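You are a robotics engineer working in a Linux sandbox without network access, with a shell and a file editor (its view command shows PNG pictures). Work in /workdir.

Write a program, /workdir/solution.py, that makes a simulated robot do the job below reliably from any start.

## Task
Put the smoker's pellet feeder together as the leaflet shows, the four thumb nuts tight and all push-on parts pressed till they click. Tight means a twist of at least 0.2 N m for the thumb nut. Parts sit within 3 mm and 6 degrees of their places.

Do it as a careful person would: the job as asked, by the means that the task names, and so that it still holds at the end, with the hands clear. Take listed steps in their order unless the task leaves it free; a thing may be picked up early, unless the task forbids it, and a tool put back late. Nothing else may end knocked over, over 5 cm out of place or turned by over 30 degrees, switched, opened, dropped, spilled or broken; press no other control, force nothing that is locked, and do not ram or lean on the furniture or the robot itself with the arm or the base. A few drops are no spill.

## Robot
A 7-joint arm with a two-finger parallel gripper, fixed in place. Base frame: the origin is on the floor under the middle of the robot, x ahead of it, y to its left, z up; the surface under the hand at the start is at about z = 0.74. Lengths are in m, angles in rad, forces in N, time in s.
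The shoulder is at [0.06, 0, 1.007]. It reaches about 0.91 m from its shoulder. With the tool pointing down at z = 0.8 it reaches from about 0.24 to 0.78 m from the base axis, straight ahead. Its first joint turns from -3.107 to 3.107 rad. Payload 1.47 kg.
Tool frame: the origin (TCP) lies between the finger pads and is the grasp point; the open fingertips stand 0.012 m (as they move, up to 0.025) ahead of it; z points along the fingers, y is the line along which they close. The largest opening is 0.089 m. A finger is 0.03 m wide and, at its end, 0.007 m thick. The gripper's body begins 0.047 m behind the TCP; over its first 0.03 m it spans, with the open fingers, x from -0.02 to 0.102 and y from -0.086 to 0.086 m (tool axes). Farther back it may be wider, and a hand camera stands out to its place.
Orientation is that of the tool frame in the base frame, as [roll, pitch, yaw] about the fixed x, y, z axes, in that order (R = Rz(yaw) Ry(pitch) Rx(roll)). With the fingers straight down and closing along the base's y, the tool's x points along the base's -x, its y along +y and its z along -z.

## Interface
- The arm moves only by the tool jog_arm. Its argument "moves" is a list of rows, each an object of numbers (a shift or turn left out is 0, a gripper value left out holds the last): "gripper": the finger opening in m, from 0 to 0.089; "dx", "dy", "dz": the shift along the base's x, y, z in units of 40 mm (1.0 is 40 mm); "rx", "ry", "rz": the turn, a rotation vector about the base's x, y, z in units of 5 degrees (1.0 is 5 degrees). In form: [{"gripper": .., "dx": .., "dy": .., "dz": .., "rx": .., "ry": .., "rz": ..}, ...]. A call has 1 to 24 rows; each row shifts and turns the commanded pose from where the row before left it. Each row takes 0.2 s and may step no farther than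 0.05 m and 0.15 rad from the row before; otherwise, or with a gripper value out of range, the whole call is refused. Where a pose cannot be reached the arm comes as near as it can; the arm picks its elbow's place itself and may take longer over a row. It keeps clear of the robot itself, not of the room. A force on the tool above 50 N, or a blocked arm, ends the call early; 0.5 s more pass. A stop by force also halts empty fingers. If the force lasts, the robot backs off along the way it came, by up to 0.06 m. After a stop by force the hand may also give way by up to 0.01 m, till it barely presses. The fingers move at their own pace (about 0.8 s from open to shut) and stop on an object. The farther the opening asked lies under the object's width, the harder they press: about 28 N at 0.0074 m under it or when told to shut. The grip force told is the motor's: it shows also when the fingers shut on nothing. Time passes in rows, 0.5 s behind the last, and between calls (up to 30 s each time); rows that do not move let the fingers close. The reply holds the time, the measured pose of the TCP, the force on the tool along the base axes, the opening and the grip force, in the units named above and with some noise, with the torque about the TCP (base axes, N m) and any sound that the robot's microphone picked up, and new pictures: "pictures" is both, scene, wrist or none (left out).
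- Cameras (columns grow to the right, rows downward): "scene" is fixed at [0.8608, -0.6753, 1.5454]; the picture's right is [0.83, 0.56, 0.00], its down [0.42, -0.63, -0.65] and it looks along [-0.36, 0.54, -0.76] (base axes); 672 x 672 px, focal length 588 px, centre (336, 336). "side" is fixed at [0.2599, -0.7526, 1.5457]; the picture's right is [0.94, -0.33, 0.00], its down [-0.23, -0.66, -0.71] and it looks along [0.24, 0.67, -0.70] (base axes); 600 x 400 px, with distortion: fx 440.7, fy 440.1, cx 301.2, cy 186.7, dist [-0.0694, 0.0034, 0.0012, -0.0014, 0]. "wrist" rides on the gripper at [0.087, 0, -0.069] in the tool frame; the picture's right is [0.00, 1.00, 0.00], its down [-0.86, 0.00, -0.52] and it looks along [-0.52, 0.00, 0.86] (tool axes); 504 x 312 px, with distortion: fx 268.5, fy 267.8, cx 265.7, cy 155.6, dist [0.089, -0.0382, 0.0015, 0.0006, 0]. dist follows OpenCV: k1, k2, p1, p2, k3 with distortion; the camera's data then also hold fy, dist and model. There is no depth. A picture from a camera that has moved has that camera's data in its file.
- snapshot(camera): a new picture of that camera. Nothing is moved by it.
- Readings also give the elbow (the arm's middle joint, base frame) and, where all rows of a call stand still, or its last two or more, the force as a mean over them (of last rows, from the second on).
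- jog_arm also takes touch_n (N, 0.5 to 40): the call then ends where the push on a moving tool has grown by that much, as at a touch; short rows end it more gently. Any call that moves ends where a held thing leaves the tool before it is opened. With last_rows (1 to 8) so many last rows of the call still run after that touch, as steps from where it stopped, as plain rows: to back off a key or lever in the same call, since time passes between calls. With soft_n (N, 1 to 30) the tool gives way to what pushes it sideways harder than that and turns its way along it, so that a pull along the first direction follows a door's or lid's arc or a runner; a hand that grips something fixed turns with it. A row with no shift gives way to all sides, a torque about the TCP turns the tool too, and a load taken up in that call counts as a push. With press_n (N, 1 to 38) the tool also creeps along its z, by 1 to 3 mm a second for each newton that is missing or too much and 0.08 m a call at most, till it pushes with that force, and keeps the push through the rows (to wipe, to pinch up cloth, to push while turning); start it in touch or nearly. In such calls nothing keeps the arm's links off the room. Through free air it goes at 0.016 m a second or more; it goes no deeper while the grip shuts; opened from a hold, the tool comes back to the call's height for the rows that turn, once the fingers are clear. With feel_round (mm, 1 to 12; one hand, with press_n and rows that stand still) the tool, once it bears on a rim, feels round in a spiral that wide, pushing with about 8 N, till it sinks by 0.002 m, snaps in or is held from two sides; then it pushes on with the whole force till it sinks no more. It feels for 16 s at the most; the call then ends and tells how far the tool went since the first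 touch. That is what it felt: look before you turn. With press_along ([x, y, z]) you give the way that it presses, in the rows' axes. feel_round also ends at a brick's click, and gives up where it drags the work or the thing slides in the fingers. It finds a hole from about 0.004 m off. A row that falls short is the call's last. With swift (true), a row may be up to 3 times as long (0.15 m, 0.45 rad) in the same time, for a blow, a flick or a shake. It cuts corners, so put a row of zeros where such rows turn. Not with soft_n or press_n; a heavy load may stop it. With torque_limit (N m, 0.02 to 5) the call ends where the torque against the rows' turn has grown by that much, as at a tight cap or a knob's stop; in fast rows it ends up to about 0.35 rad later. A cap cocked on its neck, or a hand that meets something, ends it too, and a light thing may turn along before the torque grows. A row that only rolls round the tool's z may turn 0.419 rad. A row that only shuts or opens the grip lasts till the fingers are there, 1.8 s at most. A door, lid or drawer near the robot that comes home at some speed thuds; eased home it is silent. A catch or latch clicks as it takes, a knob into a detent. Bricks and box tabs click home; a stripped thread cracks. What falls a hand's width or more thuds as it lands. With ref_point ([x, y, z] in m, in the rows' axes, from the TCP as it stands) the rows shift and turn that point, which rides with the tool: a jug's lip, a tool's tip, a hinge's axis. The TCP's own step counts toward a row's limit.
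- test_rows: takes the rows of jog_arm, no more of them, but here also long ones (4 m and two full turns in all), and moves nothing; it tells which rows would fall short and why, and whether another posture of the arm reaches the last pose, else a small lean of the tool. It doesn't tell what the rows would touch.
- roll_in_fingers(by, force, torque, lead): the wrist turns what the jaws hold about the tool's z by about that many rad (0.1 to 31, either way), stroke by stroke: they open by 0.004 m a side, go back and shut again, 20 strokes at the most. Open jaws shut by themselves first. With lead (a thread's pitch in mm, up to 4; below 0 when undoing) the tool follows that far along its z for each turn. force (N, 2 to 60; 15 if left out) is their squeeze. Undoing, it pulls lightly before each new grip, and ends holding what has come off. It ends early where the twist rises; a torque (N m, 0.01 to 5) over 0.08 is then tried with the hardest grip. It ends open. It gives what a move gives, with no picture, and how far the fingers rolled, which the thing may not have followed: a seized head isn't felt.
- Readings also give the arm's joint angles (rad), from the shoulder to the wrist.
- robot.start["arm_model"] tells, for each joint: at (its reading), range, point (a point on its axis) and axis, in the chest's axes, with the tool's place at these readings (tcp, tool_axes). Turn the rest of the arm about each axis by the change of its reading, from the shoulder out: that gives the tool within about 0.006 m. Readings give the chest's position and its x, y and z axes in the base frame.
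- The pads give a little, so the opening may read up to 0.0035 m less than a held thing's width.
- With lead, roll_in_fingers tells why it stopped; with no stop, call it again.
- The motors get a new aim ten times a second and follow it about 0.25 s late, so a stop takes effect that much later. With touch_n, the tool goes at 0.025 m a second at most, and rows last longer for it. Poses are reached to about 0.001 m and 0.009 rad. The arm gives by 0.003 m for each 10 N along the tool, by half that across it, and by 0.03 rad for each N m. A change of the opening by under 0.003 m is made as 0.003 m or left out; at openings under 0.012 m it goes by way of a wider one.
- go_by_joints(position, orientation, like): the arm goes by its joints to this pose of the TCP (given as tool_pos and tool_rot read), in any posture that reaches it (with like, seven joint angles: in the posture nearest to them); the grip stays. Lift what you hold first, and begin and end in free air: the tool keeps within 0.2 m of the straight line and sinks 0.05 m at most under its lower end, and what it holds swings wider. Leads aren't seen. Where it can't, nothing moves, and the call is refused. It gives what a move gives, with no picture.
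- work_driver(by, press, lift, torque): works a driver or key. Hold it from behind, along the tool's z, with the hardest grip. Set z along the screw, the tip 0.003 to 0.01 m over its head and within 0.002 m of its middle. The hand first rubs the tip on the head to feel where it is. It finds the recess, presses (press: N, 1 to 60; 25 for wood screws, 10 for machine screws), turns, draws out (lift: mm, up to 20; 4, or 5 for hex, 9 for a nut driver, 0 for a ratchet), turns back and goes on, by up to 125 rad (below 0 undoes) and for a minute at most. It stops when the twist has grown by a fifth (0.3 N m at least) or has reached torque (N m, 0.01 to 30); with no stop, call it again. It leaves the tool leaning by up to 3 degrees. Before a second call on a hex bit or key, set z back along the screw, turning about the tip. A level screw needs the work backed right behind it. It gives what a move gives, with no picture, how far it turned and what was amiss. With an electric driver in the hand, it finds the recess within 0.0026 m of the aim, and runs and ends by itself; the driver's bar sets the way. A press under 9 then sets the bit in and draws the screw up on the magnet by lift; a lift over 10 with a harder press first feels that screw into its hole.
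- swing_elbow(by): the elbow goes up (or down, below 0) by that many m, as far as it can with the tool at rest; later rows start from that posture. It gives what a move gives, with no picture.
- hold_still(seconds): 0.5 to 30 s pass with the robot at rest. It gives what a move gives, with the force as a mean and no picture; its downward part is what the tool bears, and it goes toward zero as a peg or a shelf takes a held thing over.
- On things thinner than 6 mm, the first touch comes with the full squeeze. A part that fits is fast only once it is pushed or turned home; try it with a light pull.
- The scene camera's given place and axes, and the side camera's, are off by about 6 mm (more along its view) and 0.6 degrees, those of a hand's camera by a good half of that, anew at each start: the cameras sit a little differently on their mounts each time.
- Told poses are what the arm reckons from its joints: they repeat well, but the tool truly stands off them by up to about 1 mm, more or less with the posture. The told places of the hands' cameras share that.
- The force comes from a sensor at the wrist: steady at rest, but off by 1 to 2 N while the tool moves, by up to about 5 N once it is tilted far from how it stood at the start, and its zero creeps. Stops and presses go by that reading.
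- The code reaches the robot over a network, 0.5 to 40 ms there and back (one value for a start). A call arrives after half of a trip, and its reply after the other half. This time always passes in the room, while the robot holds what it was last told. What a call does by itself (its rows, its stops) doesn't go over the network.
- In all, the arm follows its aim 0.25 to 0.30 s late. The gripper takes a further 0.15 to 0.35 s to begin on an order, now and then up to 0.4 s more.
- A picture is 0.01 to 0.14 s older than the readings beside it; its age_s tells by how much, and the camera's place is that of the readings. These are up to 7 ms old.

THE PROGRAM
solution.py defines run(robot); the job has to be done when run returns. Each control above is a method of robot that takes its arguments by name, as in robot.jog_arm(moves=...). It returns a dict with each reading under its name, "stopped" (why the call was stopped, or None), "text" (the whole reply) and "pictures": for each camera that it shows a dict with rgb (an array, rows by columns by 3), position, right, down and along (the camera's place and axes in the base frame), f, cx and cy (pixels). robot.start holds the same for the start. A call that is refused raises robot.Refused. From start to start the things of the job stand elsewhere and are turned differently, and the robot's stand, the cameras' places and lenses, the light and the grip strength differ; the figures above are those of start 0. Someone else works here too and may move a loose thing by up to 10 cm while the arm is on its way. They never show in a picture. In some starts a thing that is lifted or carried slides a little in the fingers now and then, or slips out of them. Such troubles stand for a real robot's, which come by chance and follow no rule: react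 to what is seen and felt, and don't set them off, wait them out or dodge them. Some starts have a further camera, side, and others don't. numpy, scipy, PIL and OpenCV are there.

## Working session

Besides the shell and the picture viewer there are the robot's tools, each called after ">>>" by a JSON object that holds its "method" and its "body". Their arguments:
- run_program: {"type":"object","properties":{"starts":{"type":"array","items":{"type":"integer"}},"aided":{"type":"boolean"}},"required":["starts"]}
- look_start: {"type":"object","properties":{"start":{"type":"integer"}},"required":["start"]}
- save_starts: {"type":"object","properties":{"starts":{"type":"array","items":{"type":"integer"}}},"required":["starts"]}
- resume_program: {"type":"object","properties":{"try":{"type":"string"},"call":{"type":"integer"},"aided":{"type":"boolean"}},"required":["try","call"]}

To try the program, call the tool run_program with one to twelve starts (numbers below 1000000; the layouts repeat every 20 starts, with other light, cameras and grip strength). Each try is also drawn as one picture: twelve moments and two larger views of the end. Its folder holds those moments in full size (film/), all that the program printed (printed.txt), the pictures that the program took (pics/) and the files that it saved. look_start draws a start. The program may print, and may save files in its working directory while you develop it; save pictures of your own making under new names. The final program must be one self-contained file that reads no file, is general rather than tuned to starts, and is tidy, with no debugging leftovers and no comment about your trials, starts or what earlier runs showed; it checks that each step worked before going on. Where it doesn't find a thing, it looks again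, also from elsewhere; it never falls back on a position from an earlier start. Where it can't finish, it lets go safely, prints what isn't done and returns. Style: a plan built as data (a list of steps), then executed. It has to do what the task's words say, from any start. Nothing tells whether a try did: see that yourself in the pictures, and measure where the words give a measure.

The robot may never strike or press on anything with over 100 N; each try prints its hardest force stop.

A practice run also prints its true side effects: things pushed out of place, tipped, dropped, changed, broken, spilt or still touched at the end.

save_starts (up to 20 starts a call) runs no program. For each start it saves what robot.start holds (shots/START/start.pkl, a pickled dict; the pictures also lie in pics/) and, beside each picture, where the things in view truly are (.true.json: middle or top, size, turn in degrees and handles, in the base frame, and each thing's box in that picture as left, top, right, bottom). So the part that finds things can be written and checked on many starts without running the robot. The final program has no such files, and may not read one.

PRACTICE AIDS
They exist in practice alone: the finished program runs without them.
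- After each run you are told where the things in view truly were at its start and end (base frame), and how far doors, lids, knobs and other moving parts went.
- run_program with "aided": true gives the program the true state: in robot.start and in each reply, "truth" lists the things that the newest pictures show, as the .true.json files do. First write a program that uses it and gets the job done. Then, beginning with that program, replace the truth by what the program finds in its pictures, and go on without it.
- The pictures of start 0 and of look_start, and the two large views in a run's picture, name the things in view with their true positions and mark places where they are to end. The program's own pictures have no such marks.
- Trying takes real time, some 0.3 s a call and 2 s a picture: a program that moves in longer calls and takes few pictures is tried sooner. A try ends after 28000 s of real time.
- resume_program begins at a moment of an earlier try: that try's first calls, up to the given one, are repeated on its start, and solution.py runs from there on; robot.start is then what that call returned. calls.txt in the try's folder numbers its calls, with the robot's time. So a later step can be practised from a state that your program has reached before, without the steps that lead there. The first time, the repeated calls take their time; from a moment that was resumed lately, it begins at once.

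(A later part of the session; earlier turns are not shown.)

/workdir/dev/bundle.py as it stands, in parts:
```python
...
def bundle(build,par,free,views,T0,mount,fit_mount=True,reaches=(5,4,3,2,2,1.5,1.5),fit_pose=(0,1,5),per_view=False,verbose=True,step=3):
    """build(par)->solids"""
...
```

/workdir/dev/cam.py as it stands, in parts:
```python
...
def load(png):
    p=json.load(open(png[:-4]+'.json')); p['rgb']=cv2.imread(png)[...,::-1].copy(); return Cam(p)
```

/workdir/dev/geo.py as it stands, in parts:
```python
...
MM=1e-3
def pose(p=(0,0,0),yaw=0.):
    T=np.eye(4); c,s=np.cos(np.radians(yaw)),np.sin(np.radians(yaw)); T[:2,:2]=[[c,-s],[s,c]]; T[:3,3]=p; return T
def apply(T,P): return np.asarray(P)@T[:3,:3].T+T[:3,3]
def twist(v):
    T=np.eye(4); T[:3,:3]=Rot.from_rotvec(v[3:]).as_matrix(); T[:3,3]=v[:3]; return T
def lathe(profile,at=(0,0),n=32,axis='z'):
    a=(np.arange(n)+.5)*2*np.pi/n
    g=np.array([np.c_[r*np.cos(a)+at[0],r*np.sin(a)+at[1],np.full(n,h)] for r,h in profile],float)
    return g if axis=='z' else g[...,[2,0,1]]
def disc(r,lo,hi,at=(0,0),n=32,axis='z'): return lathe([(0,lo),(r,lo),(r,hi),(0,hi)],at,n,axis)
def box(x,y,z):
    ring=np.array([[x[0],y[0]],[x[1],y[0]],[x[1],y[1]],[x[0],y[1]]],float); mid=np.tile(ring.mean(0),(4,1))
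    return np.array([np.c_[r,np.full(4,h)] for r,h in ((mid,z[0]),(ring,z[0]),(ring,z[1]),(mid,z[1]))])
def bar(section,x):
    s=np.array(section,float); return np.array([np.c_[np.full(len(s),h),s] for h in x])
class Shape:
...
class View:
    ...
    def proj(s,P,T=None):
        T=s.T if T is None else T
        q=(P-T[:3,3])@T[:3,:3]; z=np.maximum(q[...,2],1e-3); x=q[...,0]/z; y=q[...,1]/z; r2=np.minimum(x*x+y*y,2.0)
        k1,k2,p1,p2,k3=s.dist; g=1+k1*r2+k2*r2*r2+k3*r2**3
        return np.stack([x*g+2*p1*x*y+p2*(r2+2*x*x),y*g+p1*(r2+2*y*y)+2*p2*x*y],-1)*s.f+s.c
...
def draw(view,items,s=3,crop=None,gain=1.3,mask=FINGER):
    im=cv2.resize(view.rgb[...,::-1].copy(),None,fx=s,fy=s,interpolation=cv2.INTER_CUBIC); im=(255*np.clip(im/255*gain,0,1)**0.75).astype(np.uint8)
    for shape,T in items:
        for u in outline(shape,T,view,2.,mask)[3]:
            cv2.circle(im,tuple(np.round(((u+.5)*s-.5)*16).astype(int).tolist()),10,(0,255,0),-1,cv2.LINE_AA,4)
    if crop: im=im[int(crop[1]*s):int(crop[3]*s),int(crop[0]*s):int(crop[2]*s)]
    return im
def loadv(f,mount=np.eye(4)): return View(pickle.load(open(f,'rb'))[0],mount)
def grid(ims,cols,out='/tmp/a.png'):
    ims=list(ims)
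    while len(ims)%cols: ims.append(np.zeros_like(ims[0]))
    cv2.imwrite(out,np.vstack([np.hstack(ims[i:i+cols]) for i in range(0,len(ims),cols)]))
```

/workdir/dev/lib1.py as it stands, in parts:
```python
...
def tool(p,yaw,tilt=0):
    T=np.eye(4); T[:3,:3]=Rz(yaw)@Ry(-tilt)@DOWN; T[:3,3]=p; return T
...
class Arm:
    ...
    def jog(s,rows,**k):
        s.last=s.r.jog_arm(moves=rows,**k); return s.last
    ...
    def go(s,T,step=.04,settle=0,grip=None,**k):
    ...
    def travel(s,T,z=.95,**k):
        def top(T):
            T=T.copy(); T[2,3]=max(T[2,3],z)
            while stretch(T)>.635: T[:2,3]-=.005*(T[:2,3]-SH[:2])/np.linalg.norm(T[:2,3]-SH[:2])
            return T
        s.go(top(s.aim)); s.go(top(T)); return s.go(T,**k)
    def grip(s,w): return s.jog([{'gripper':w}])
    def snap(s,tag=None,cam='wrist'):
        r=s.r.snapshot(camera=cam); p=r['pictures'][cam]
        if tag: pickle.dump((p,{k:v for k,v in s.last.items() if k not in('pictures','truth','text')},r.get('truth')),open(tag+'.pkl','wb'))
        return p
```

View /tmp/a.png

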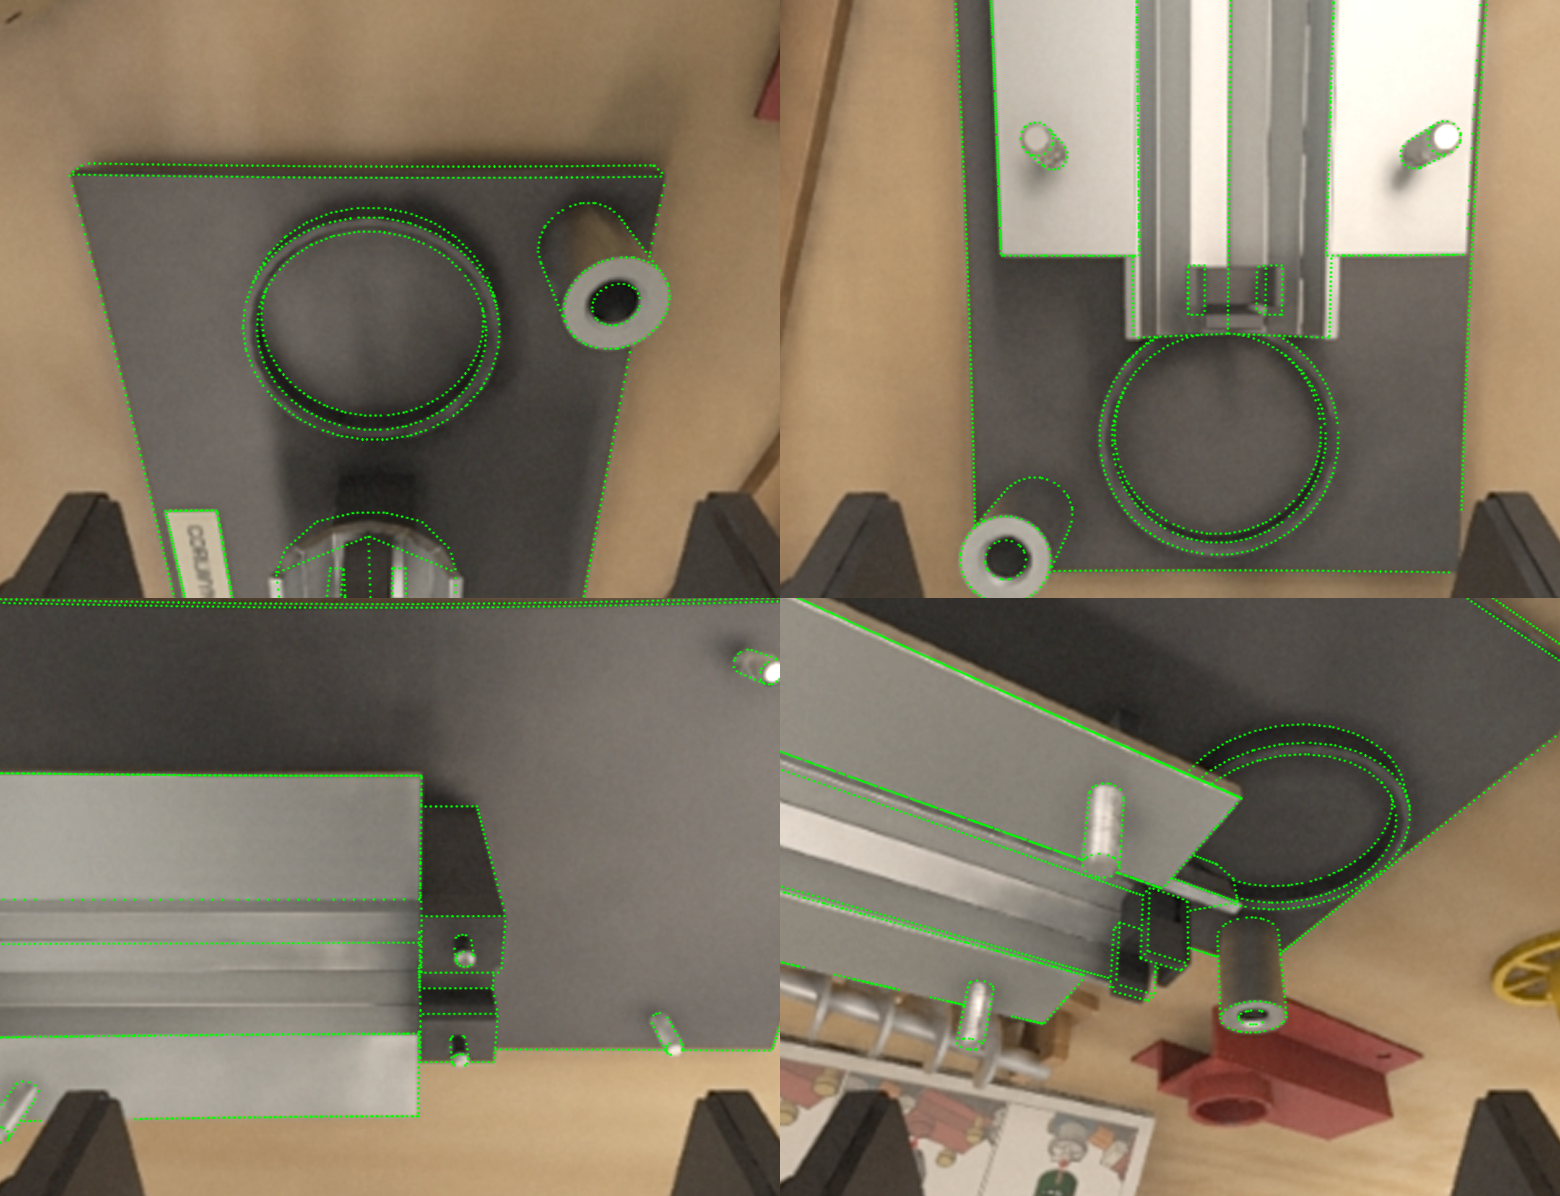

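View /tmp/b.png

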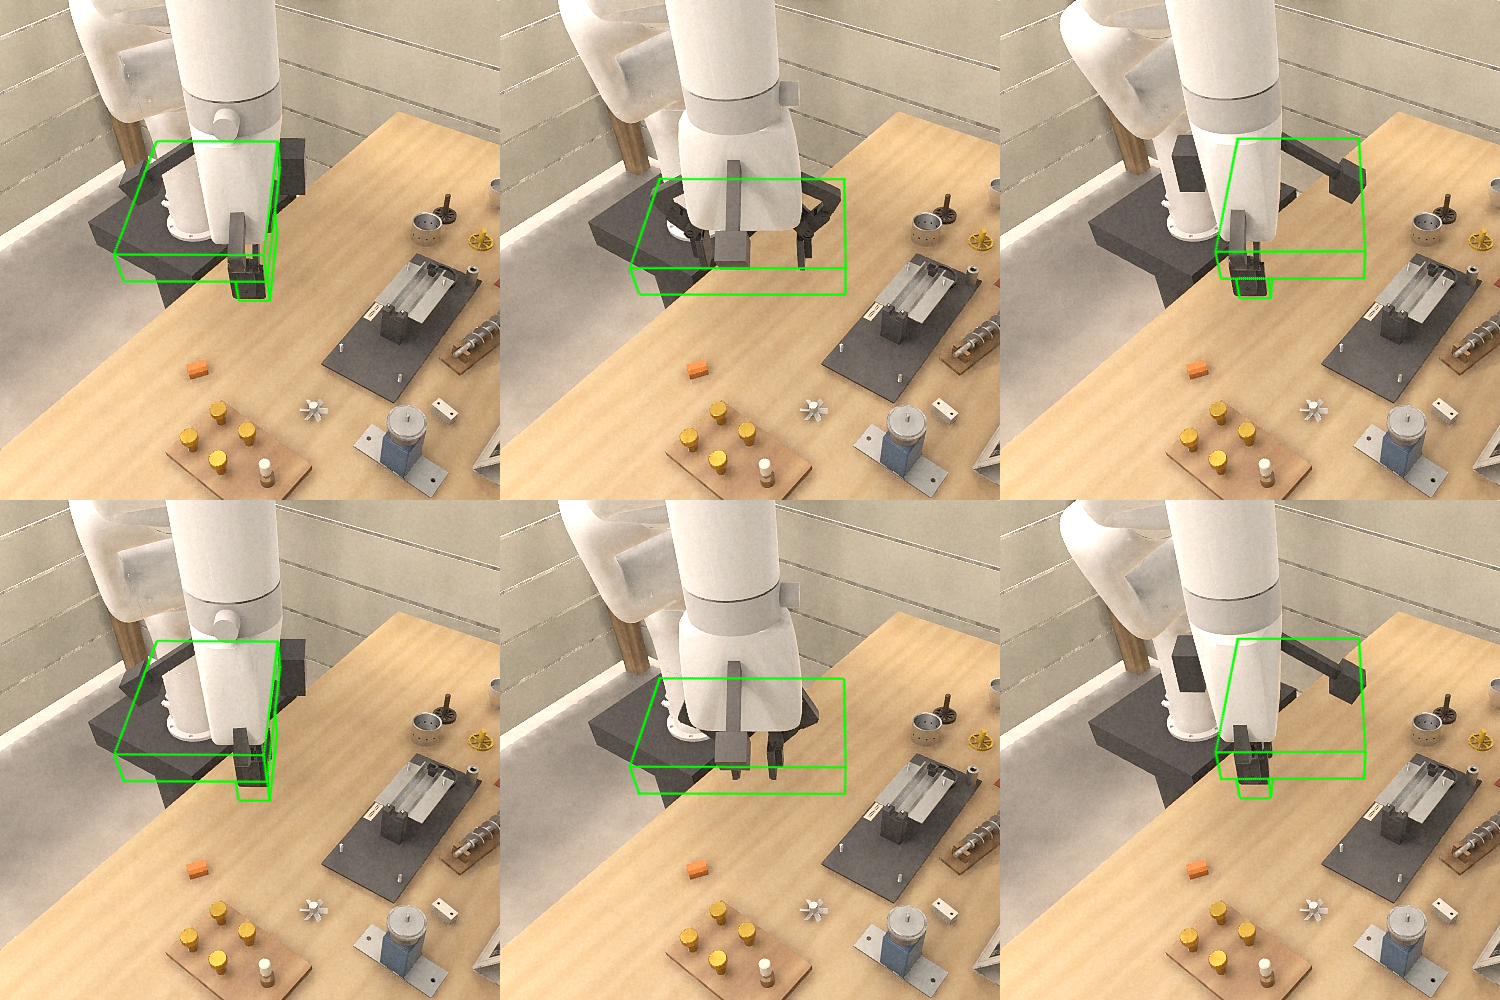

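```bash
cd /workdir/dev; cat > fitparts.py <<'EOF'
from bundle import *
import glob,sys,json
def turn(g,a): return g@pose(yaw=a)[:3,:3].T
def pot(p): return [lathe([(0,0),(p['ro'],0),(p['ro'],p['h']),(p['ri'],p['h']),(p['ri'],p['f']),(0,p['f'])])]
def grate(p): return [lathe([(p['ri'],0),(p['ro'],0),(p['ro'],p['t']),(p['ri'],p['t']),(p['ri'],0)]),disc(p['r'],0,p['h'],n=16)]
def throat(p): return [lathe([(p['a'],0),(p['b'],0),(p['b'],p['z1']),(p['c'],p['z1']),(p['ro'],p['z2']),(p['ro'],p['h']),(p['ri'],p['h']),(p['ri'],p['z3']),(p['rl'],p['z3']),(p['a'],p['z1']),(p['a'],0)])]
def cover(p):
    W,w,t,H=p['W'],p['w'],p['t'],p['H']
    return [bar([(-W,0),(-W,t),(-w,t),(-w,H),(w,H),(w,t),(W,t),(W,0),(w-t,0),(w-t,H-t),(t-w,H-t),(t-w,0)],(-p['L'],p['L'])),
      lathe([(p['ro'],H),(p['ro'],p['h']),(p['ri'],p['h']),(p['ri'],H)],(p['cx'],0),24)]+[lathe([(p['hr'],t),(p['hr'],t+.01)],(p['hx'],s*p['hy']),12) for s in (-1,1)]
def auger(p):
    S=[disc(p['r'],-p['L'],p['L'],(0,p['z']),16,'x'),disc(p['cr'],p['cx']-p['ct'],p['cx']+p['ct'],(0,p['z']),16,'x')]
    return S+[disc(p['fr'],p['f0']+k*p['fp']-p['ft'],p['f0']+k*p['fp']+p['ft'],(0,p['z']),20,'x') for k in range(5)]
def ign(p): return [lathe([(0,0),(p['s'],0),(p['s'],p['z']),(p['r'],p['z']),(p['r'],p['h']),(0,p['h'])],n=16),lathe([(p['b'],0),(p['b'],p['bh']),(p['bi'],p['bh'])],n=16)]
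def nut(p): return [lathe([(0,0),(p['s'],0),(p['s'],p['z']),(p['r'],p['z']),(p['r'],p['h']),(0,p['h'])],n=16)]
def fan(p):
    b=bar([(-p['w'],p['z']-p['d']),(p['w'],p['z']+p['d'])],(6,p['R']))
    return [disc(p['r'],0,p['h'],n=16)]+[turn(b,60*k) for k in range(6)]
def clip(p):
    w,H,c,i=p['w'],p['H'],p['c'],p['i']
    return [bar([(-w,0),(-w,p['hs']),(-c,H),(c,H),(w,p['hs']),(w,0),(i,0),(i,p['ih']),(-i,p['ih']),(-i,0)],(-p['L'],p['L']))]
def cap(p): return [box((-p['a'],p['a']),(-p['b'],p['b']),(0,p['h']))]+[lathe([(p['r'],p['h']),(p['r'],p['h']+.01)],(0,s*p['y']),12) for s in (-1,1)]
def motor(p):
    return [box((-p['fa'],p['fa']),(-p['fb'],p['fb']),(0,p['ft'])),box((-p['a'],p['a']),(-p['b'],p['b']),(p['ft'],p['bh'])),
      lathe([(p['cr'],p['bh']),(p['cr'],p['d0']),(p['dr'],p['d0']),(p['dr'],p['d1']),(p['er'],p['d1']),(p['er'],p['d2']),(0,p['d2'])]),disc(p['sr'],p['d2'],p['h'],n=12),
      disc(p['or'],-p['ol'],-p['a'],(0,p['oz']),12,'x')]+[lathe([(p['hr'],p['ft']),(p['hr'],p['ft']+.01)],(0,s*p['hy']),12) for s in (-1,1)]
def cowl(p): return [lathe([(p['ri'],0),(p['ro'],0),(p['ro'],p['h']),(p['ri'],p['h']),(p['ri'],0)])]
M={'pot':(pot,dict(ro=30,ri=27,h=42,f=4),(485,230,740),0),
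'grate':(grate,dict(ro=26,ri=21,t=8,r=6,h=58),(488,314,740),0),
'guard':(grate,dict(ro=25.5,ri=21.5,t=5,r=6,h=34),(589,280,740),0),
'throat':(throat,dict(a=12,b=15,c=17,z1=8,z2=36,ro=29,ri=26.5,h=52,z3=38,rl=24),(568,418,740),0),
'cover':(cover,dict(W=47,w=21,t=2,H=30,L=58,ro=19,ri=15.5,h=38,cx=32,hr=3.8,hx=-41,hy=36),(716,232,740),-97),
'auger':(auger,dict(r=5,L=83,z=29,cr=9,cx=47,ct=1.5,fr=16,f0=-54,fp=22,ft=1.2),(707,37,740),-105),
'ign':(ign,dict(s=5,z=30,r=8,h=54,b=10,bh=18,bi=5.5),(559,-394,752),0),
'nut':(nut,dict(s=7,z=26,r=13,h=38),(492,-419,752),0),
'fan':(fan,dict(w=4,z=6,d=3,R=22,r=7,h=20),(541,-253,740),-89),
'clip':(clip,dict(w=11,H=20,c=7,hs=16,i=5.5,ih=14,L=16),(332,-297,740),-125),
'cap':(cap,dict(a=9,b=20,h=18,r=2.5,y=13.5),(717,-141,740),-103),
'motor':(motor,dict(fa=25,fb=70,ft=3,a=22,b=22,bh=78,cr=21,d0=104,dr=28,d1=109,er=25.5,d2=112,sr=2.5,h=126,ol=47,oz=64,hr=3.8,hy=58,**{'or':5}),(699.3,-251,740),-94),
'cowl':(cowl,dict(ro=28,ri=25.5,h=32),(750,-387,740),0)}
if __name__=='__main__':
    _,_,m=pickle.load(open('base0.pkl','rb')); m=m@twist(np.r_[np.array([0,-.518,.855])*1.3e-3,0,0,0])
    ims=[]
    for k in sys.argv[1:]:
        b,par,c,yaw=M[k]; fs=sorted(glob.glob(f'../runs/008_start0/{k}_*.pkl'))
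        if k=='clip': fs=sorted(glob.glob(f'../runs/006_start0/{k}_*.pkl')); c=(374,-221,740); yaw=-127
        if k in('cowl',): fs+=glob.glob('../runs/008_start0/motor_1*.pkl')
        views=[loadv(f,m) for f in fs]; T=pose(np.array(c)*MM,yaw); print('==',k,len(fs))
        fp=(0,1,5) if yaw else (0,1)
        _,T,_,_=bundle(b,par,[],views,T,m,False,(5,4,3),fp,verbose=False,step=1.5)
        par,T,_,_=bundle(b,par,list(par),views,T,m,False,(4,3,3,2,2,1.5),fp,step=1.5)
        sh=Shape(b(par)); R=110 if k in('cover','auger','motor') else 65
        for v in (views[0],views[len(views)//2],views[-1]):
            u=np.clip(v.proj(apply(T,sh.V.mean(0))),(R,R),(504-R,312-R)).astype(int)
            ims.append(cv2.resize(draw(v,[(sh,T)],390/(2*R),(u[0]-R,u[1]-R,u[0]+R,u[1]+R)),(390,390)))
    grid([ims[3*j+i] for i in range(3) for j in range(len(ims)//3)],len(ims)//3)
EOF
python3 fitparts.py pot grate guard throat; cp /tmp/a.png /tmp/b.png;  python3 fitparts.py cover auger motor cowl
```

```text
== pot 4
med res 0.236 in.5 0.82 n 1657
ro=30.00 ri=27.84 h=41.39 f=0.38
pose [485.07 230.39 740.  ] [0. 0. 0.]
== grate 4
med res 0.199 in.5 0.83 n 1339
ro=25.82 ri=20.35 t=7.29 r=5.98 h=55.62
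pose [488.14 314.91 740.  ] [0. 0. 0.]
== guard 4
med res 0.314 in.5 0.71 n 2016
ro=25.67 ri=21.87 t=4.19 r=6.61 h=31.61
pose [589.53 280.12 740.  ] [0. 0. 0.]
== throat 4
med res 0.223 in.5 0.78 n 2342
a=12.78 b=15.05 c=19.23 z1=8.31? z2=35.33 ro=29.03 ri=27.09 h=51.56 z3=35.43 rl=22.96
pose [568.09 419.07 740.  ] [0. 0. 0.]
== cover 4
med res 0.336 in.5 0.67 n 3426
W=46.99 w=22.24 t=2.07 H=26.07 L=57.89 ro=20.04 ri=16.32 h=36.85 cx=32.12 hr=3.80 hx=-39.76 hy=35.88
pose [716.73 233.09 740.  ] [  0.    0.  -97.4]
== auger 4
med res 0.465 in.5 0.53 n 2186
r=4.95 L=82.91 z=28.05 cr=9.30 cx=46.47 ct=-0.00 fr=15.68 f0=-55.05 fp=21.93 ft=0.22
pose [707.1  37.2 740. ] [   0.      0.   -105.48]
== motor 5
med res 0.246 in.5 0.75 n 4091
fa=24.76 fb=69.67 ft=3.38 a=24.10 b=21.03 bh=77.29 cr=20.89 d0=103.56 dr=28.01 d1=107.51 er=24.90 d2=109.64 sr=2.80 h=124.22 ol=46.15 oz=62.57 hr=3.51 hy=57.98 or=4.97
pose [ 699.86 -250.15  740.  ] [  0.     0.   -93.67]
== cowl 7
med res 0.224 in.5 0.82 n 2213
ro=27.92 ri=25.14 h=31.61
pose [ 750.91 -386.53  740.  ] [0. 0. 0.]
```

View /tmp/b.png

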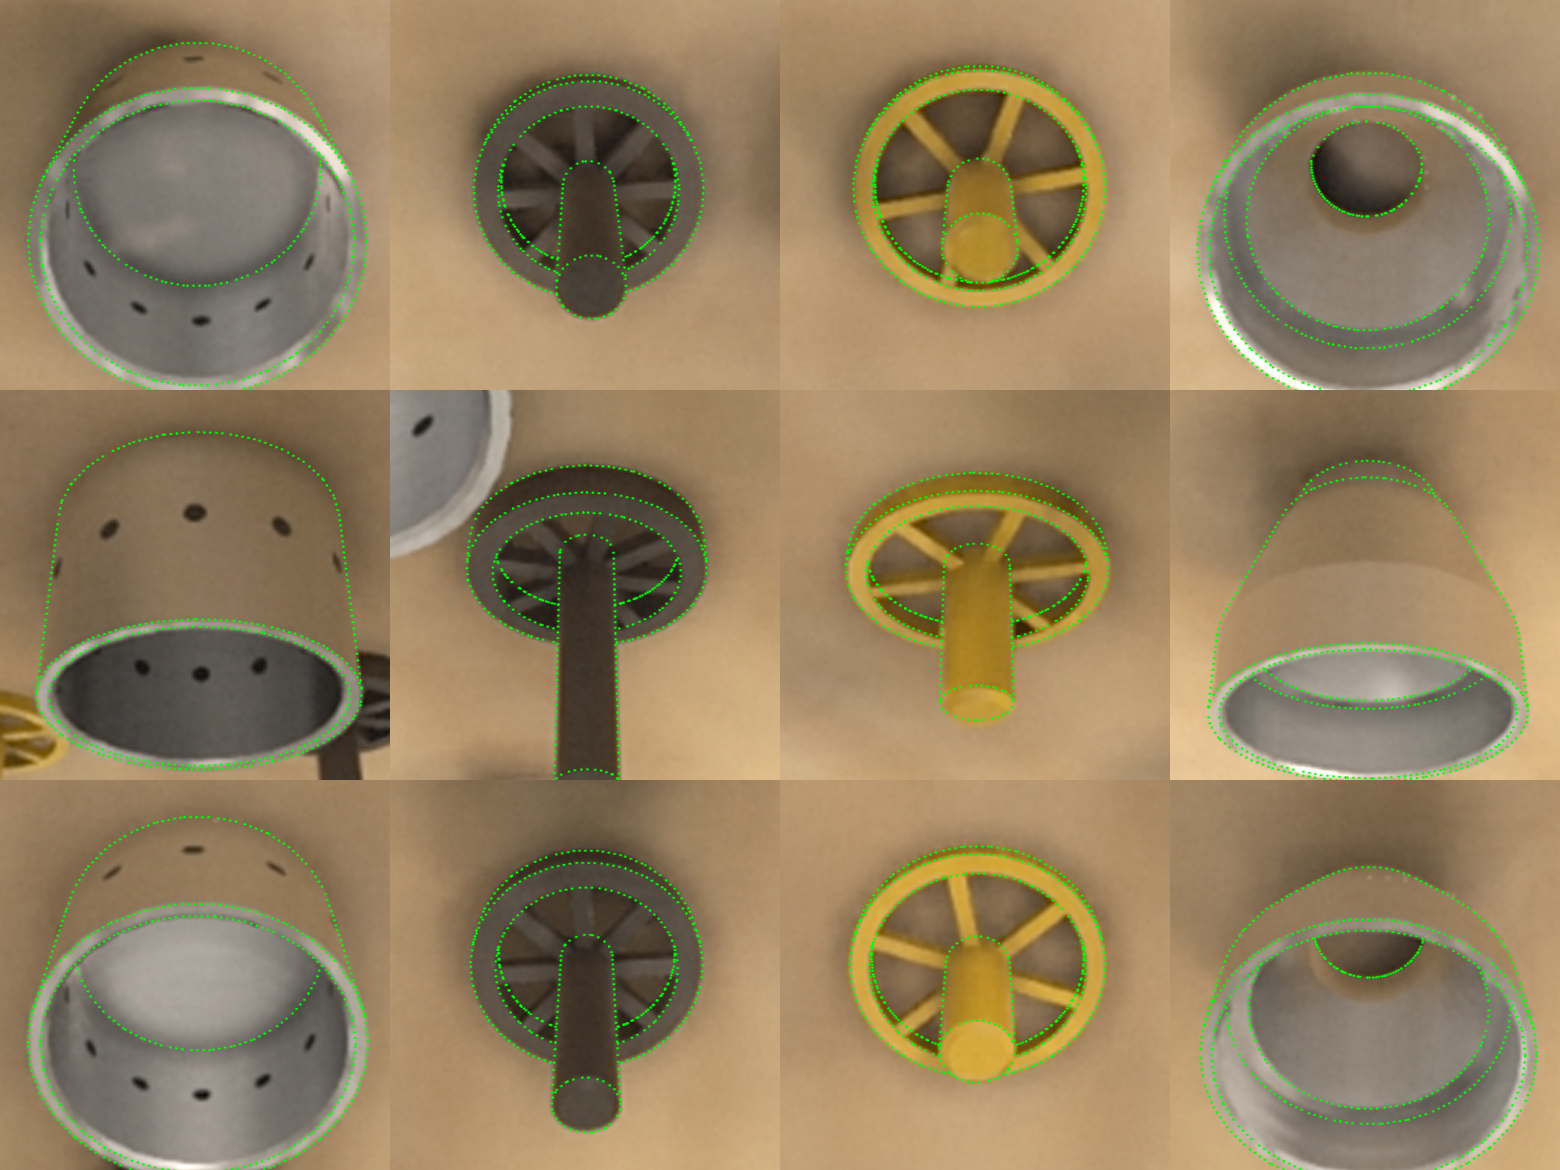

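View /tmp/a.png

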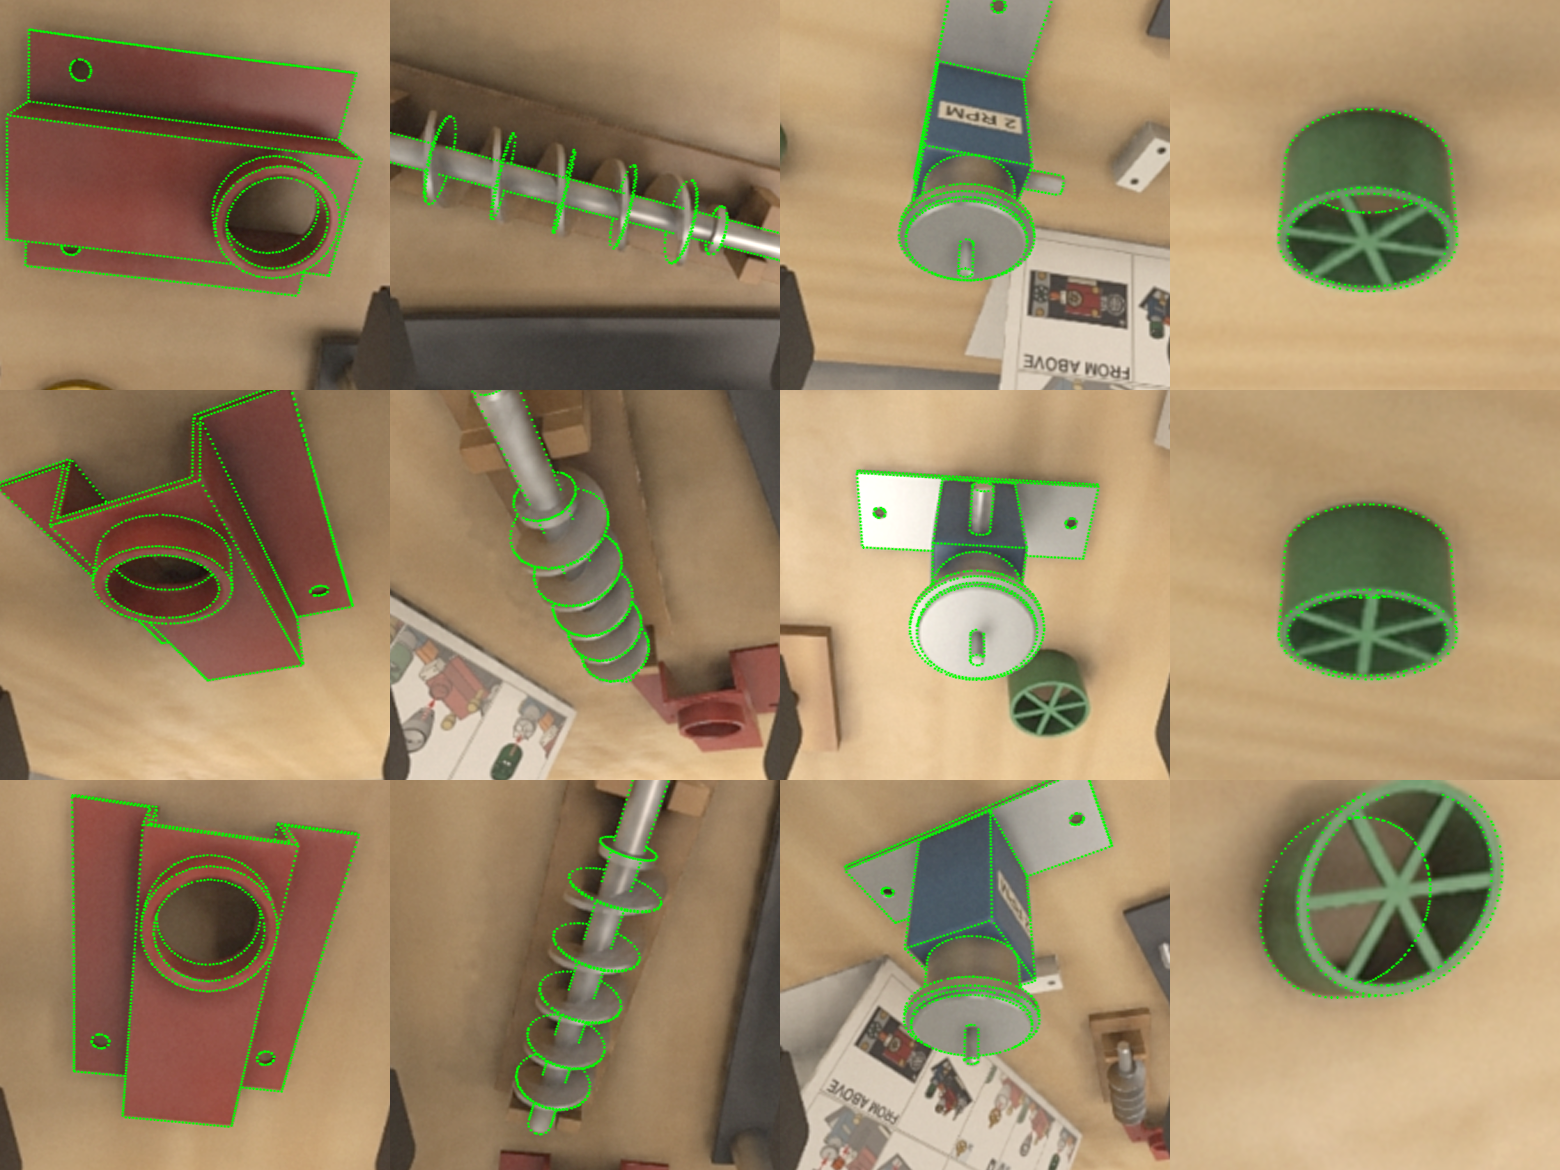

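```bash
cd /workdir/dev; python3 - <<'EOF'
import re
s=open('fitparts.py').read()
s=s.replace("""    return S+[disc(p['fr'],p['f0']+k*p['fp']-p['ft'],p['f0']+k*p['fp']+p['ft'],(0,p['z']),20,'x') for k in range(5)]""",
"""    R=Rot.from_rotvec([0,p['ty'],p['tz']],degrees=True).as_matrix()
    return S+[disc(p['fr'],-p['ft'],p['ft'],(0,0),20,'x')@R.T+(p['f0']+k*p['fp'],0,p['z']) for k in range(5)]""").replace("fp=22,ft=1.2","fp=22,ft=1.2,ty=11,tz=2").replace("*1.3e-3","*.7e-3")
open('fitparts.py','w').write(s)
EOF
python3 fitparts.py auger ign nut fan clip cap; python3 -c "
import json
print([ (t['tilt'],t['foot_top_z']) for i in range(20) for t in json.load(open(f'../shots/{i}/pics/000_scene.true.json'))['things'] if t['name']=='auger'])"; python3 -c "
import cv2; im=cv2.imread('/tmp/a.png'); cv2.imwrite('/tmp/a.png',cv2.resize(im,None,fx=.7,fy=.7,interpolation=cv2.INTER_AREA))"
```

```text
== auger 4
med res 0.233 in.5 0.76 n 2480
r=4.98 L=82.39 z=28.72 cr=9.15 cx=45.43 ct=1.60 fr=16.18 f0=-54.91 fp=21.58 ft=-0.00 ty=7.34 tz=11.04
pose [707.13  37.72 740.  ] [   0.      0.   -105.46]
== ign 4
med res 0.249 in.5 0.83 n 750
s=5.42 z=29.81 r=8.06 h=52.40 b=11.06 bh=17.88 bi=5.48
pose [ 558.81 -393.69  752.  ] [0. 0. 0.]
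== nut 4
med res 0.248 in.5 0.79 n 513
s=7.03 z=26.78 r=13.09 h=36.58
pose [ 491.68 -418.65  752.  ] [0. 0. 0.]
== fan 4
med res 0.211 in.5 0.80 n 1211
w=3.79 z=4.61 d=2.46 R=22.57 r=7.09 h=18.99
pose [ 541.18 -252.32  740.  ] [  0.     0.   -88.99]
== clip 5
med res 0.212 in.5 0.77 n 941
w=11.07 H=19.34 c=7.16 hs=12.72 i=5.67 ih=13.25 L=15.87
pose [ 373.97 -220.47  740.  ] [   0.      0.   -127.25]
== cap 4
med res 0.193 in.5 0.88 n 672
a=8.90 b=20.02 h=17.73 r=2.40 y=13.52
pose [ 717.65 -140.3   740.  ] [   0.      0.   -103.06]
[(11, [0.75, 0.788]), (11, [0.75, 0.788]), (11, [0.75, 0.788]), (11, [0.75, 0.788]), (11, [0.75, 0.788]), (11, [0.75, 0.788]), (11, [0.75, 0.788]), (11, [0.75, 0.788]), (11, [0.75, 0.788]), (11, [0.75, 0.788]), (11, [0.75, 0.788]), (11, [0.75, 0.788]), (11, [0.75, 0.788]), (11, [0.75, 0.788]), (11, [0.75, 0.788]), (11, [0.75, 0.788]), (11, [0.75, 0.788]), (11, [0.75, 0.788]), (11, [0.75, 0.788]), (11, [0.75, 0.788])]
```

View /tmp/a.png

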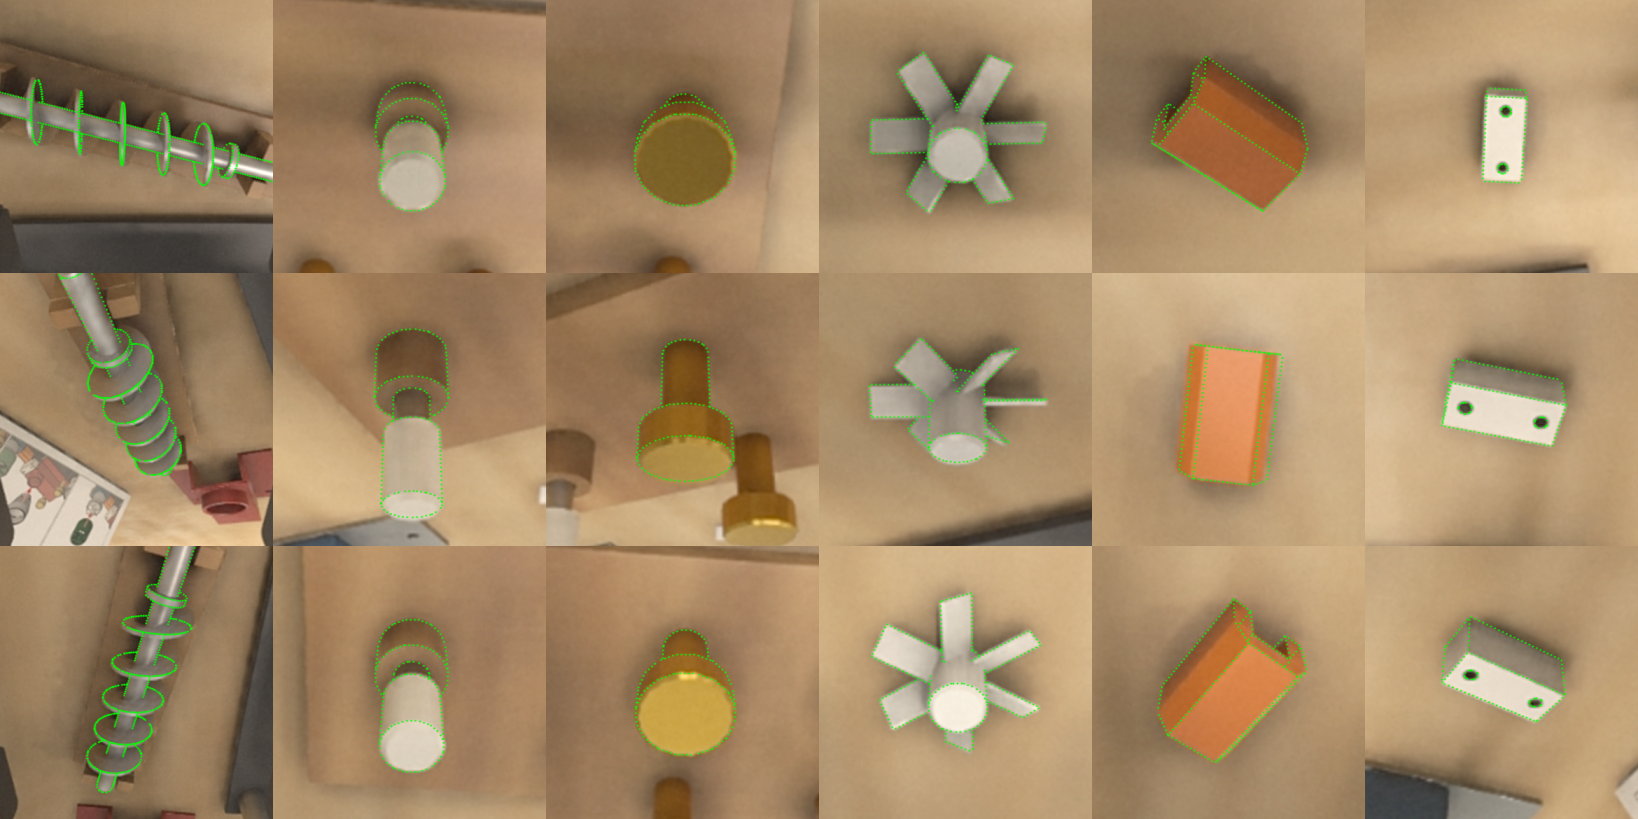

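```bash
cd /workdir; cat >> dev/lib1.py <<'EOF'
def tip(w): return 12+np.sqrt(55**2-(w/2-9)**2)-42
def onbase(x,y,z=0): return np.array([570.1+y,0.2-x,740+z])*1e-3
SKIP=('t','tool_pos','tool_rot','ft_force','wrist_torque','gripper_width','grip_force','joint angles','elbow','chest position','chest axes','pictures','truth','text','stopped','mean force',"joints allow a turn about the tool's z of")
def pr(a,tag):
    l=a.last; print(tag,l['t'],'p',(a.pos*1e3).round(1),'F',l['ft_force'],'M',l['wrist_torque'],'w',l['gripper_width'],l['grip_force'],l['stopped'] or '',{k:v for k,v in l.items() if k not in SKIP} or '')
def exact(a,T,n=3):
    a.go(T,settle=1)
    for i in range(n):
        e=T[:3,3]-a.pos
        if np.linalg.norm(e[:2])<.00035: break
        A=a.aim.copy(); A[:3,3]+=e*.7; a.go(A,settle=1)
def shifted(T,dz,dx=0,dy=0):
    T=T.copy(); T[:3,3]+=np.array([dx,dy,dz])*1e-3; return T
def pick(a,name,xy,zfoot,tipz,yaw,w,margin=14):
    G=tool([xy[0]*1e-3,xy[1]*1e-3,(zfoot+tipz+tip(w))*1e-3],yaw)
    a.grip(min(.089,(w+margin)*1e-3)); a.travel(shifted(G,45)); exact(a,shifted(G,25)); a.go(shifted(a.aim,-25),step=.008,settle=1)
    a.grip(0); pr(a,name+' grip'); dx=a.pos*1e3-[xy[0],xy[1],zfoot]; a.snap(name+'_g')
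    a.go(shifted(a.aim,35),step=.01,settle=2); pr(a,name+' lift')
    return dx[2]
def down(a,mm,touch=3):
    a.go(shifted(a.aim,-mm),step=.002,touch_n=touch)
def press(a,n,rows=8,**k):
    a.jog([{} for _ in range(rows)],press_n=n,**k); a.aim=a.T
def place(a,name,seat,h,yaw,above,w,force=0,release=True,margin=10):
    S=tool(seat+[0,0,h*1e-3],yaw); print(name,'seat tcp',(S[:3,3]*1e3).round(1))
    a.travel(shifted(S,above+25),z=.99); exact(a,shifted(S,above)); pr(a,' above'); a.snap(name+'_a')
    down(a,above+4); pr(a,' touch')
    for f in ((8,force) if force else ()):
        press(a,f); pr(a,' press%d'%f)
    if release:
        a.grip((w+margin)*1e-3); pr(a,' open'); a.aim=a.T; a.go(shifted(a.aim,50),step=.01,settle=2); a.snap(name+'_r')
EOF
cat dev/lib1.py > solution.py; cat >> solution.py <<'EOF'
def run(robot):
    a=Arm(robot)
    h=pick(a,'pot',(485.1,230.4),740,22,270,60); place(a,'pot',onbase(-128,0,8),h,270,14,60,15)
    h=pick(a,'ign',(558.8,-393.7),752,36,270,16); place(a,'ign',onbase(-152,54,12),h,235,36,16,25)
    h=pick(a,'grate',(488.1,314.9),740,43,270,12); place(a,'grate',onbase(-128,0,10),h,270,46,12,10)
    h=pick(a,'auger',(707.1,37.7),769,-3.5,254.5,32); place(a,'auger',onbase(-5,0,72),h,270,22,32,6)
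    h=pick(a,'cap',(717.6,-140.3),740,3,257,40); place(a,'cap',onbase(52,0,77),h,270,12,40,25)
    h=pick(a,'cover',(716.7,233.1),740,8,262.6,44); place(a,'cover',onbase(-18,0,67.5),h,270,28,44,10)
EOF
```

```text
(no output)
```

>>> {"method": "run_program", "body": {"starts": [0], "aided": true}}

```text
start 0: the program ran to its end; ended at 208 s after 142 calls; force stops 0; side effects: none; picture: runs/009_start0/film.png
truly, at the start (base frame, m): fire pot middle [0.485, 0.23, 0.761], turned -118.0 degrees; burn grate middle [0.488, 0.314, 0.769], turned -87.0 degrees; auger middle [0.707, 0.037, 0.769], turned -105.0 degrees; trough cover middle [0.716, 0.232, 0.759], turned -97.0 degrees; feed throat middle [0.568, 0.418, 0.766], turned -64.0 degrees; finger guard middle [0.589, 0.28, 0.757], turned -79.0 degrees; gear motor middle [0.7, -0.241, 0.803], turned -94.0 degrees; igniter middle [0.559, -0.394, 0.779], turned -94.0 degrees; bearing cap middle [0.717, -0.141, 0.749], turned -103.0 degrees; coupling clip middle [0.374, -0.221, 0.75], turned -127.0 degrees; cooling fan middle [0.541, -0.253, 0.75], turned -89.0 degrees; fan cowl middle [0.75, -0.387, 0.756], turned -104.0 degrees; thumb nut middle [0.436, -0.355, 0.771], turned -94.0 degrees; thumb nut middle [0.432, -0.415, 0.771], turned -94.0 degrees; thumb nut middle [0.496, -0.359, 0.771], turned -94.0 degrees; thumb nut middle [0.492, -0.419, 0.771], turned -94.0 degrees
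truly, at the end (base frame, m): fire pot middle [0.571, 0.128, 0.77], turned -118.0 degrees; burn grate middle [0.57, 0.129, 0.781], turned -86.0 degrees; auger middle [0.571, 0.005, 0.812], turned -90.0 degrees; trough cover middle [0.571, 0.017, 0.827], turned -90.0 degrees; feed throat middle [0.568, 0.418, 0.766], turned -64.0 degrees; finger guard middle [0.589, 0.28, 0.757], turned -79.0 degrees; gear motor middle [0.7, -0.241, 0.803], turned -94.0 degrees; igniter middle [0.624, 0.152, 0.78], turned -129.0 degrees; bearing cap middle [0.57, -0.052, 0.827], turned -90.0 degrees; coupling clip middle [0.374, -0.221, 0.75], turned -127.0 degrees; cooling fan middle [0.541, -0.253, 0.75], turned -89.0 degrees; fan cowl middle [0.75, -0.387, 0.756], turned -104.0 degrees; thumb nut middle [0.436, -0.355, 0.771], turned -94.0 degrees; thumb nut middle [0.432, -0.415, 0.771], turned -94.0 degrees; thumb nut middle [0.496, -0.359, 0.771], turned -94.0 degrees; thumb nut middle [0.492, -0.419, 0.771], turned -94.0 degrees
in row 5: the force on the tool changed by as much as was asked; the commanded pose now lies on the row's line, as far along as the tool got {'stopped in row 5': "the force on the tool changed by as much as was asked; the commanded pose now lies on the row's line, as far along as the tool got"}
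 press8 165.2 p [570.7 -51.4 845. ] F [-3.0, 1.4, 7.6] M [-0.01, 0.02, 0.0] w 0.0399 28.3  
 press25 167.4 p [570.2 -51.1 844. ] F [-14.6, 2.2, 24.3] M [0.04, 0.14, -0.08] w 0.0399 28.2  {'heard': 'snap'}
 open 169.5 p [570.1 -51.1 844. ] F [-0.4, 0.3, 0.4] M [-0.04, -0.07, 0.0] w 0.0505 0.1  
SHORT [ 0.5701 -0.0511  0.894 ] 0.012548306658669196 None  1.569]
ft_force: [-0.2, 0.0, -0.1]
mean force: [-0.31, -0.08, 0.16]
wrist_torque: [0.01, -0.02, 0.0]
gripper_width: 0.0505
grip_force: 0.2
joint angles: [-0.522, 0.262, 0.45, 1.998, -0.15, 0.911, -1.564]
elbow: [0.177, -0.0411, 1.278]
joints allow a turn about the tool's z of: [4.712, -1.571]
chest position: [0.0001, -0.0002, 1.0071]
chest axes: [[1.0, 0.0, 0.0], [0.0, 1.0, 0.0], [0.0, 0.0, 1.0]]
cover grip 184.7 p [716.6 232.8 771.5] F [-1.0, 0.0, 0.4] M [0.03, -0.06, 0.03] w 0.0449 27.5  
cover lift 186.5 p [716.3 233.2 806.6] F [-0.6, 0.2, -1.2] M [-0.02, -0.09, 0.01] w 0.0449 27.1  
cover seat tcp [570.1  18.2 839. ]
 above 195.3 p [569.7  18.  867.5] F [-0.5, -0.3, -0.7] M [0.05, -0.07, 0.01] w 0.0449 27.1  
 touch 199.2 p [570.2  17.5 839.2] F [-0.4, 0.4, 0.3] M [0.06, 0.0, 0.0] w 0.0449 27.6 stopped in row 17: the force on the tool changed by as much as was asked; the commanded pose now lies on the row's line, as far along as the tool got {'stopped in row 17': "the force on the tool changed by as much as was asked; the commanded pose now lies on the row's line, as far along as the tool got"}
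 press8 201.4 p [570.7  17.9 839.2] F [0.1, -0.2, 4.8] M [0.28, 0.22, 0.01] w 0.0449 27.7  
 press10 203.6 p [571.1  17.6 839.1] F [-5.0, -0.6, 9.8] M [0.22, -0.22, 0.09] w 0.0449 27.8  
 open 205.2 p [570.9  17.5 839. ] F [-0.1, -0.2, 0.1] M [0.04, -0.03, 0.0] w 0.0545 0.0  
SHORT [0.5709 0.0175 0.889 ] 0.0049859803449271685 None , 1.572]
ft_force: [0.0, -0.2, 0.6]
mean force: [-0.17, -0.15, 0.53]
wrist_torque: [0.03, -0.01, 0.0]
gripper_width: 0.0545
grip_force: 0.1
joint angles: [-0.403, 0.25, 0.464, 2.009, -0.14, 0.911, -1.436]
elbow: [0.1779, -0.024, 1.279]
joints allow a turn about the tool's z of: [4.538, -2.094]
chest position: [0.0001, -0.0002, 1.0071]
chest axes: [[1.0, 0.0, 0.0], [0.0, 1.0, 0.0], [0.0, 0.0, 1.0]]
```

```bash
cd /workdir; head -32 runs/009_start0/printed.txt | cut -c1-260
```

```text
SHORT [0.4851 0.2304 0.95  ] 0.0022113344387495806 None 0.2296, 0.9487]
tool_rot: [-3.138, 0.0, 1.571]
ft_force: [-0.2, 0.4, 0.1]
wrist_torque: [-0.05, -0.05, 0.0]
gripper_width: 0.0739
grip_force: 0.0
joint angles: [-0.164, 0.087, 0.677, 2.012, -0.061, 1.065, -1.031]
elbow: [0.131, 0.0221, 1.2951]
joints allow a turn about the tool's z of: [4.014, -2.618]
chest position: [0.0, 0.0, 1.007]
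chest axes: [[1.0, 0.0, 0.0], [0.0, 1.0, 0.0], [0.0, 0.0, 1.0]]
pot grip 19.0 p [484.9 230.3 782.5] F [-0.1, -0.1, 0.0] M [0.01, 0.0, 0.0] w 0.0597 27.9  
pot lift 20.9 p [485.1 230.4 817.4] F [-0.3, 0.2, -2.5] M [-0.02, -0.05, 0.0] w 0.0597 27.8  
pot seat tcp [570.1 128.2 790.5]
 above 27.6 p [570.4 128.3 804.9] F [-0.2, 0.5, -2.1] M [-0.07, -0.03, 0.0] w 0.0597 27.8  
 touch 30.2 p [569.9 128.4 791.7] F [0.2, 0.0, -2.0] M [0.01, 0.02, 0.01] w 0.0597 27.8 stopped in row 10: the force on the tool changed by as much as was asked; the commanded pose now lies on the row's line, as far along as the tool got {'stopped in row 10': 
 press8 32.4 p [570.7 128.7 791.5] F [-2.4, -0.3, 7.2] M [-0.03, 0.14, 0.01] w 0.0597 27.7  
 press15 34.6 p [570.8 128.6 791.5] F [-5.5, -1.3, 12.9] M [-0.04, 0.2, 0.02] w 0.0597 27.6  
 open 36.4 p [570.7 128.5 791.7] F [0.1, -0.1, 0.5] M [0.03, 0.01, 0.0] w 0.0703 0.1  
SHORT [0.5707 0.1285 0.8417] 0.008036168241145785 None .002, 1.569]
ft_force: [-0.5, -0.1, 0.5]
mean force: [-0.4, -0.09, 0.32]
wrist_torque: [0.02, -0.08, -0.01]
gripper_width: 0.0703
grip_force: 0.0
joint angles: [-0.298, 0.417, 0.586, 1.983, -0.307, 0.829, -1.11]
elbow: [0.2201, -0.019, 1.2569]
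joints allow a turn about the tool's z of: [4.538, -2.443]
chest position: [0.0, 0.0, 1.007]
chest axes: [[1.0, 0.0, 0.0], [0.0, 1.0, 0.0], [0.0, 0.0, 1.0]]
ign grip 50.1 p [ 558.8 -394.1  813. ] F [0.0, -0.2, 0.7] M [0.02, -0.04, 0.0] w 0.0158 27.4  
ign lift 51.9 p [ 559.2 -393.7  847.6] F [-0.5, 0.1, -0.3] M [-0.02, -0.07, -0.01] w 0.0158 28.0  
```

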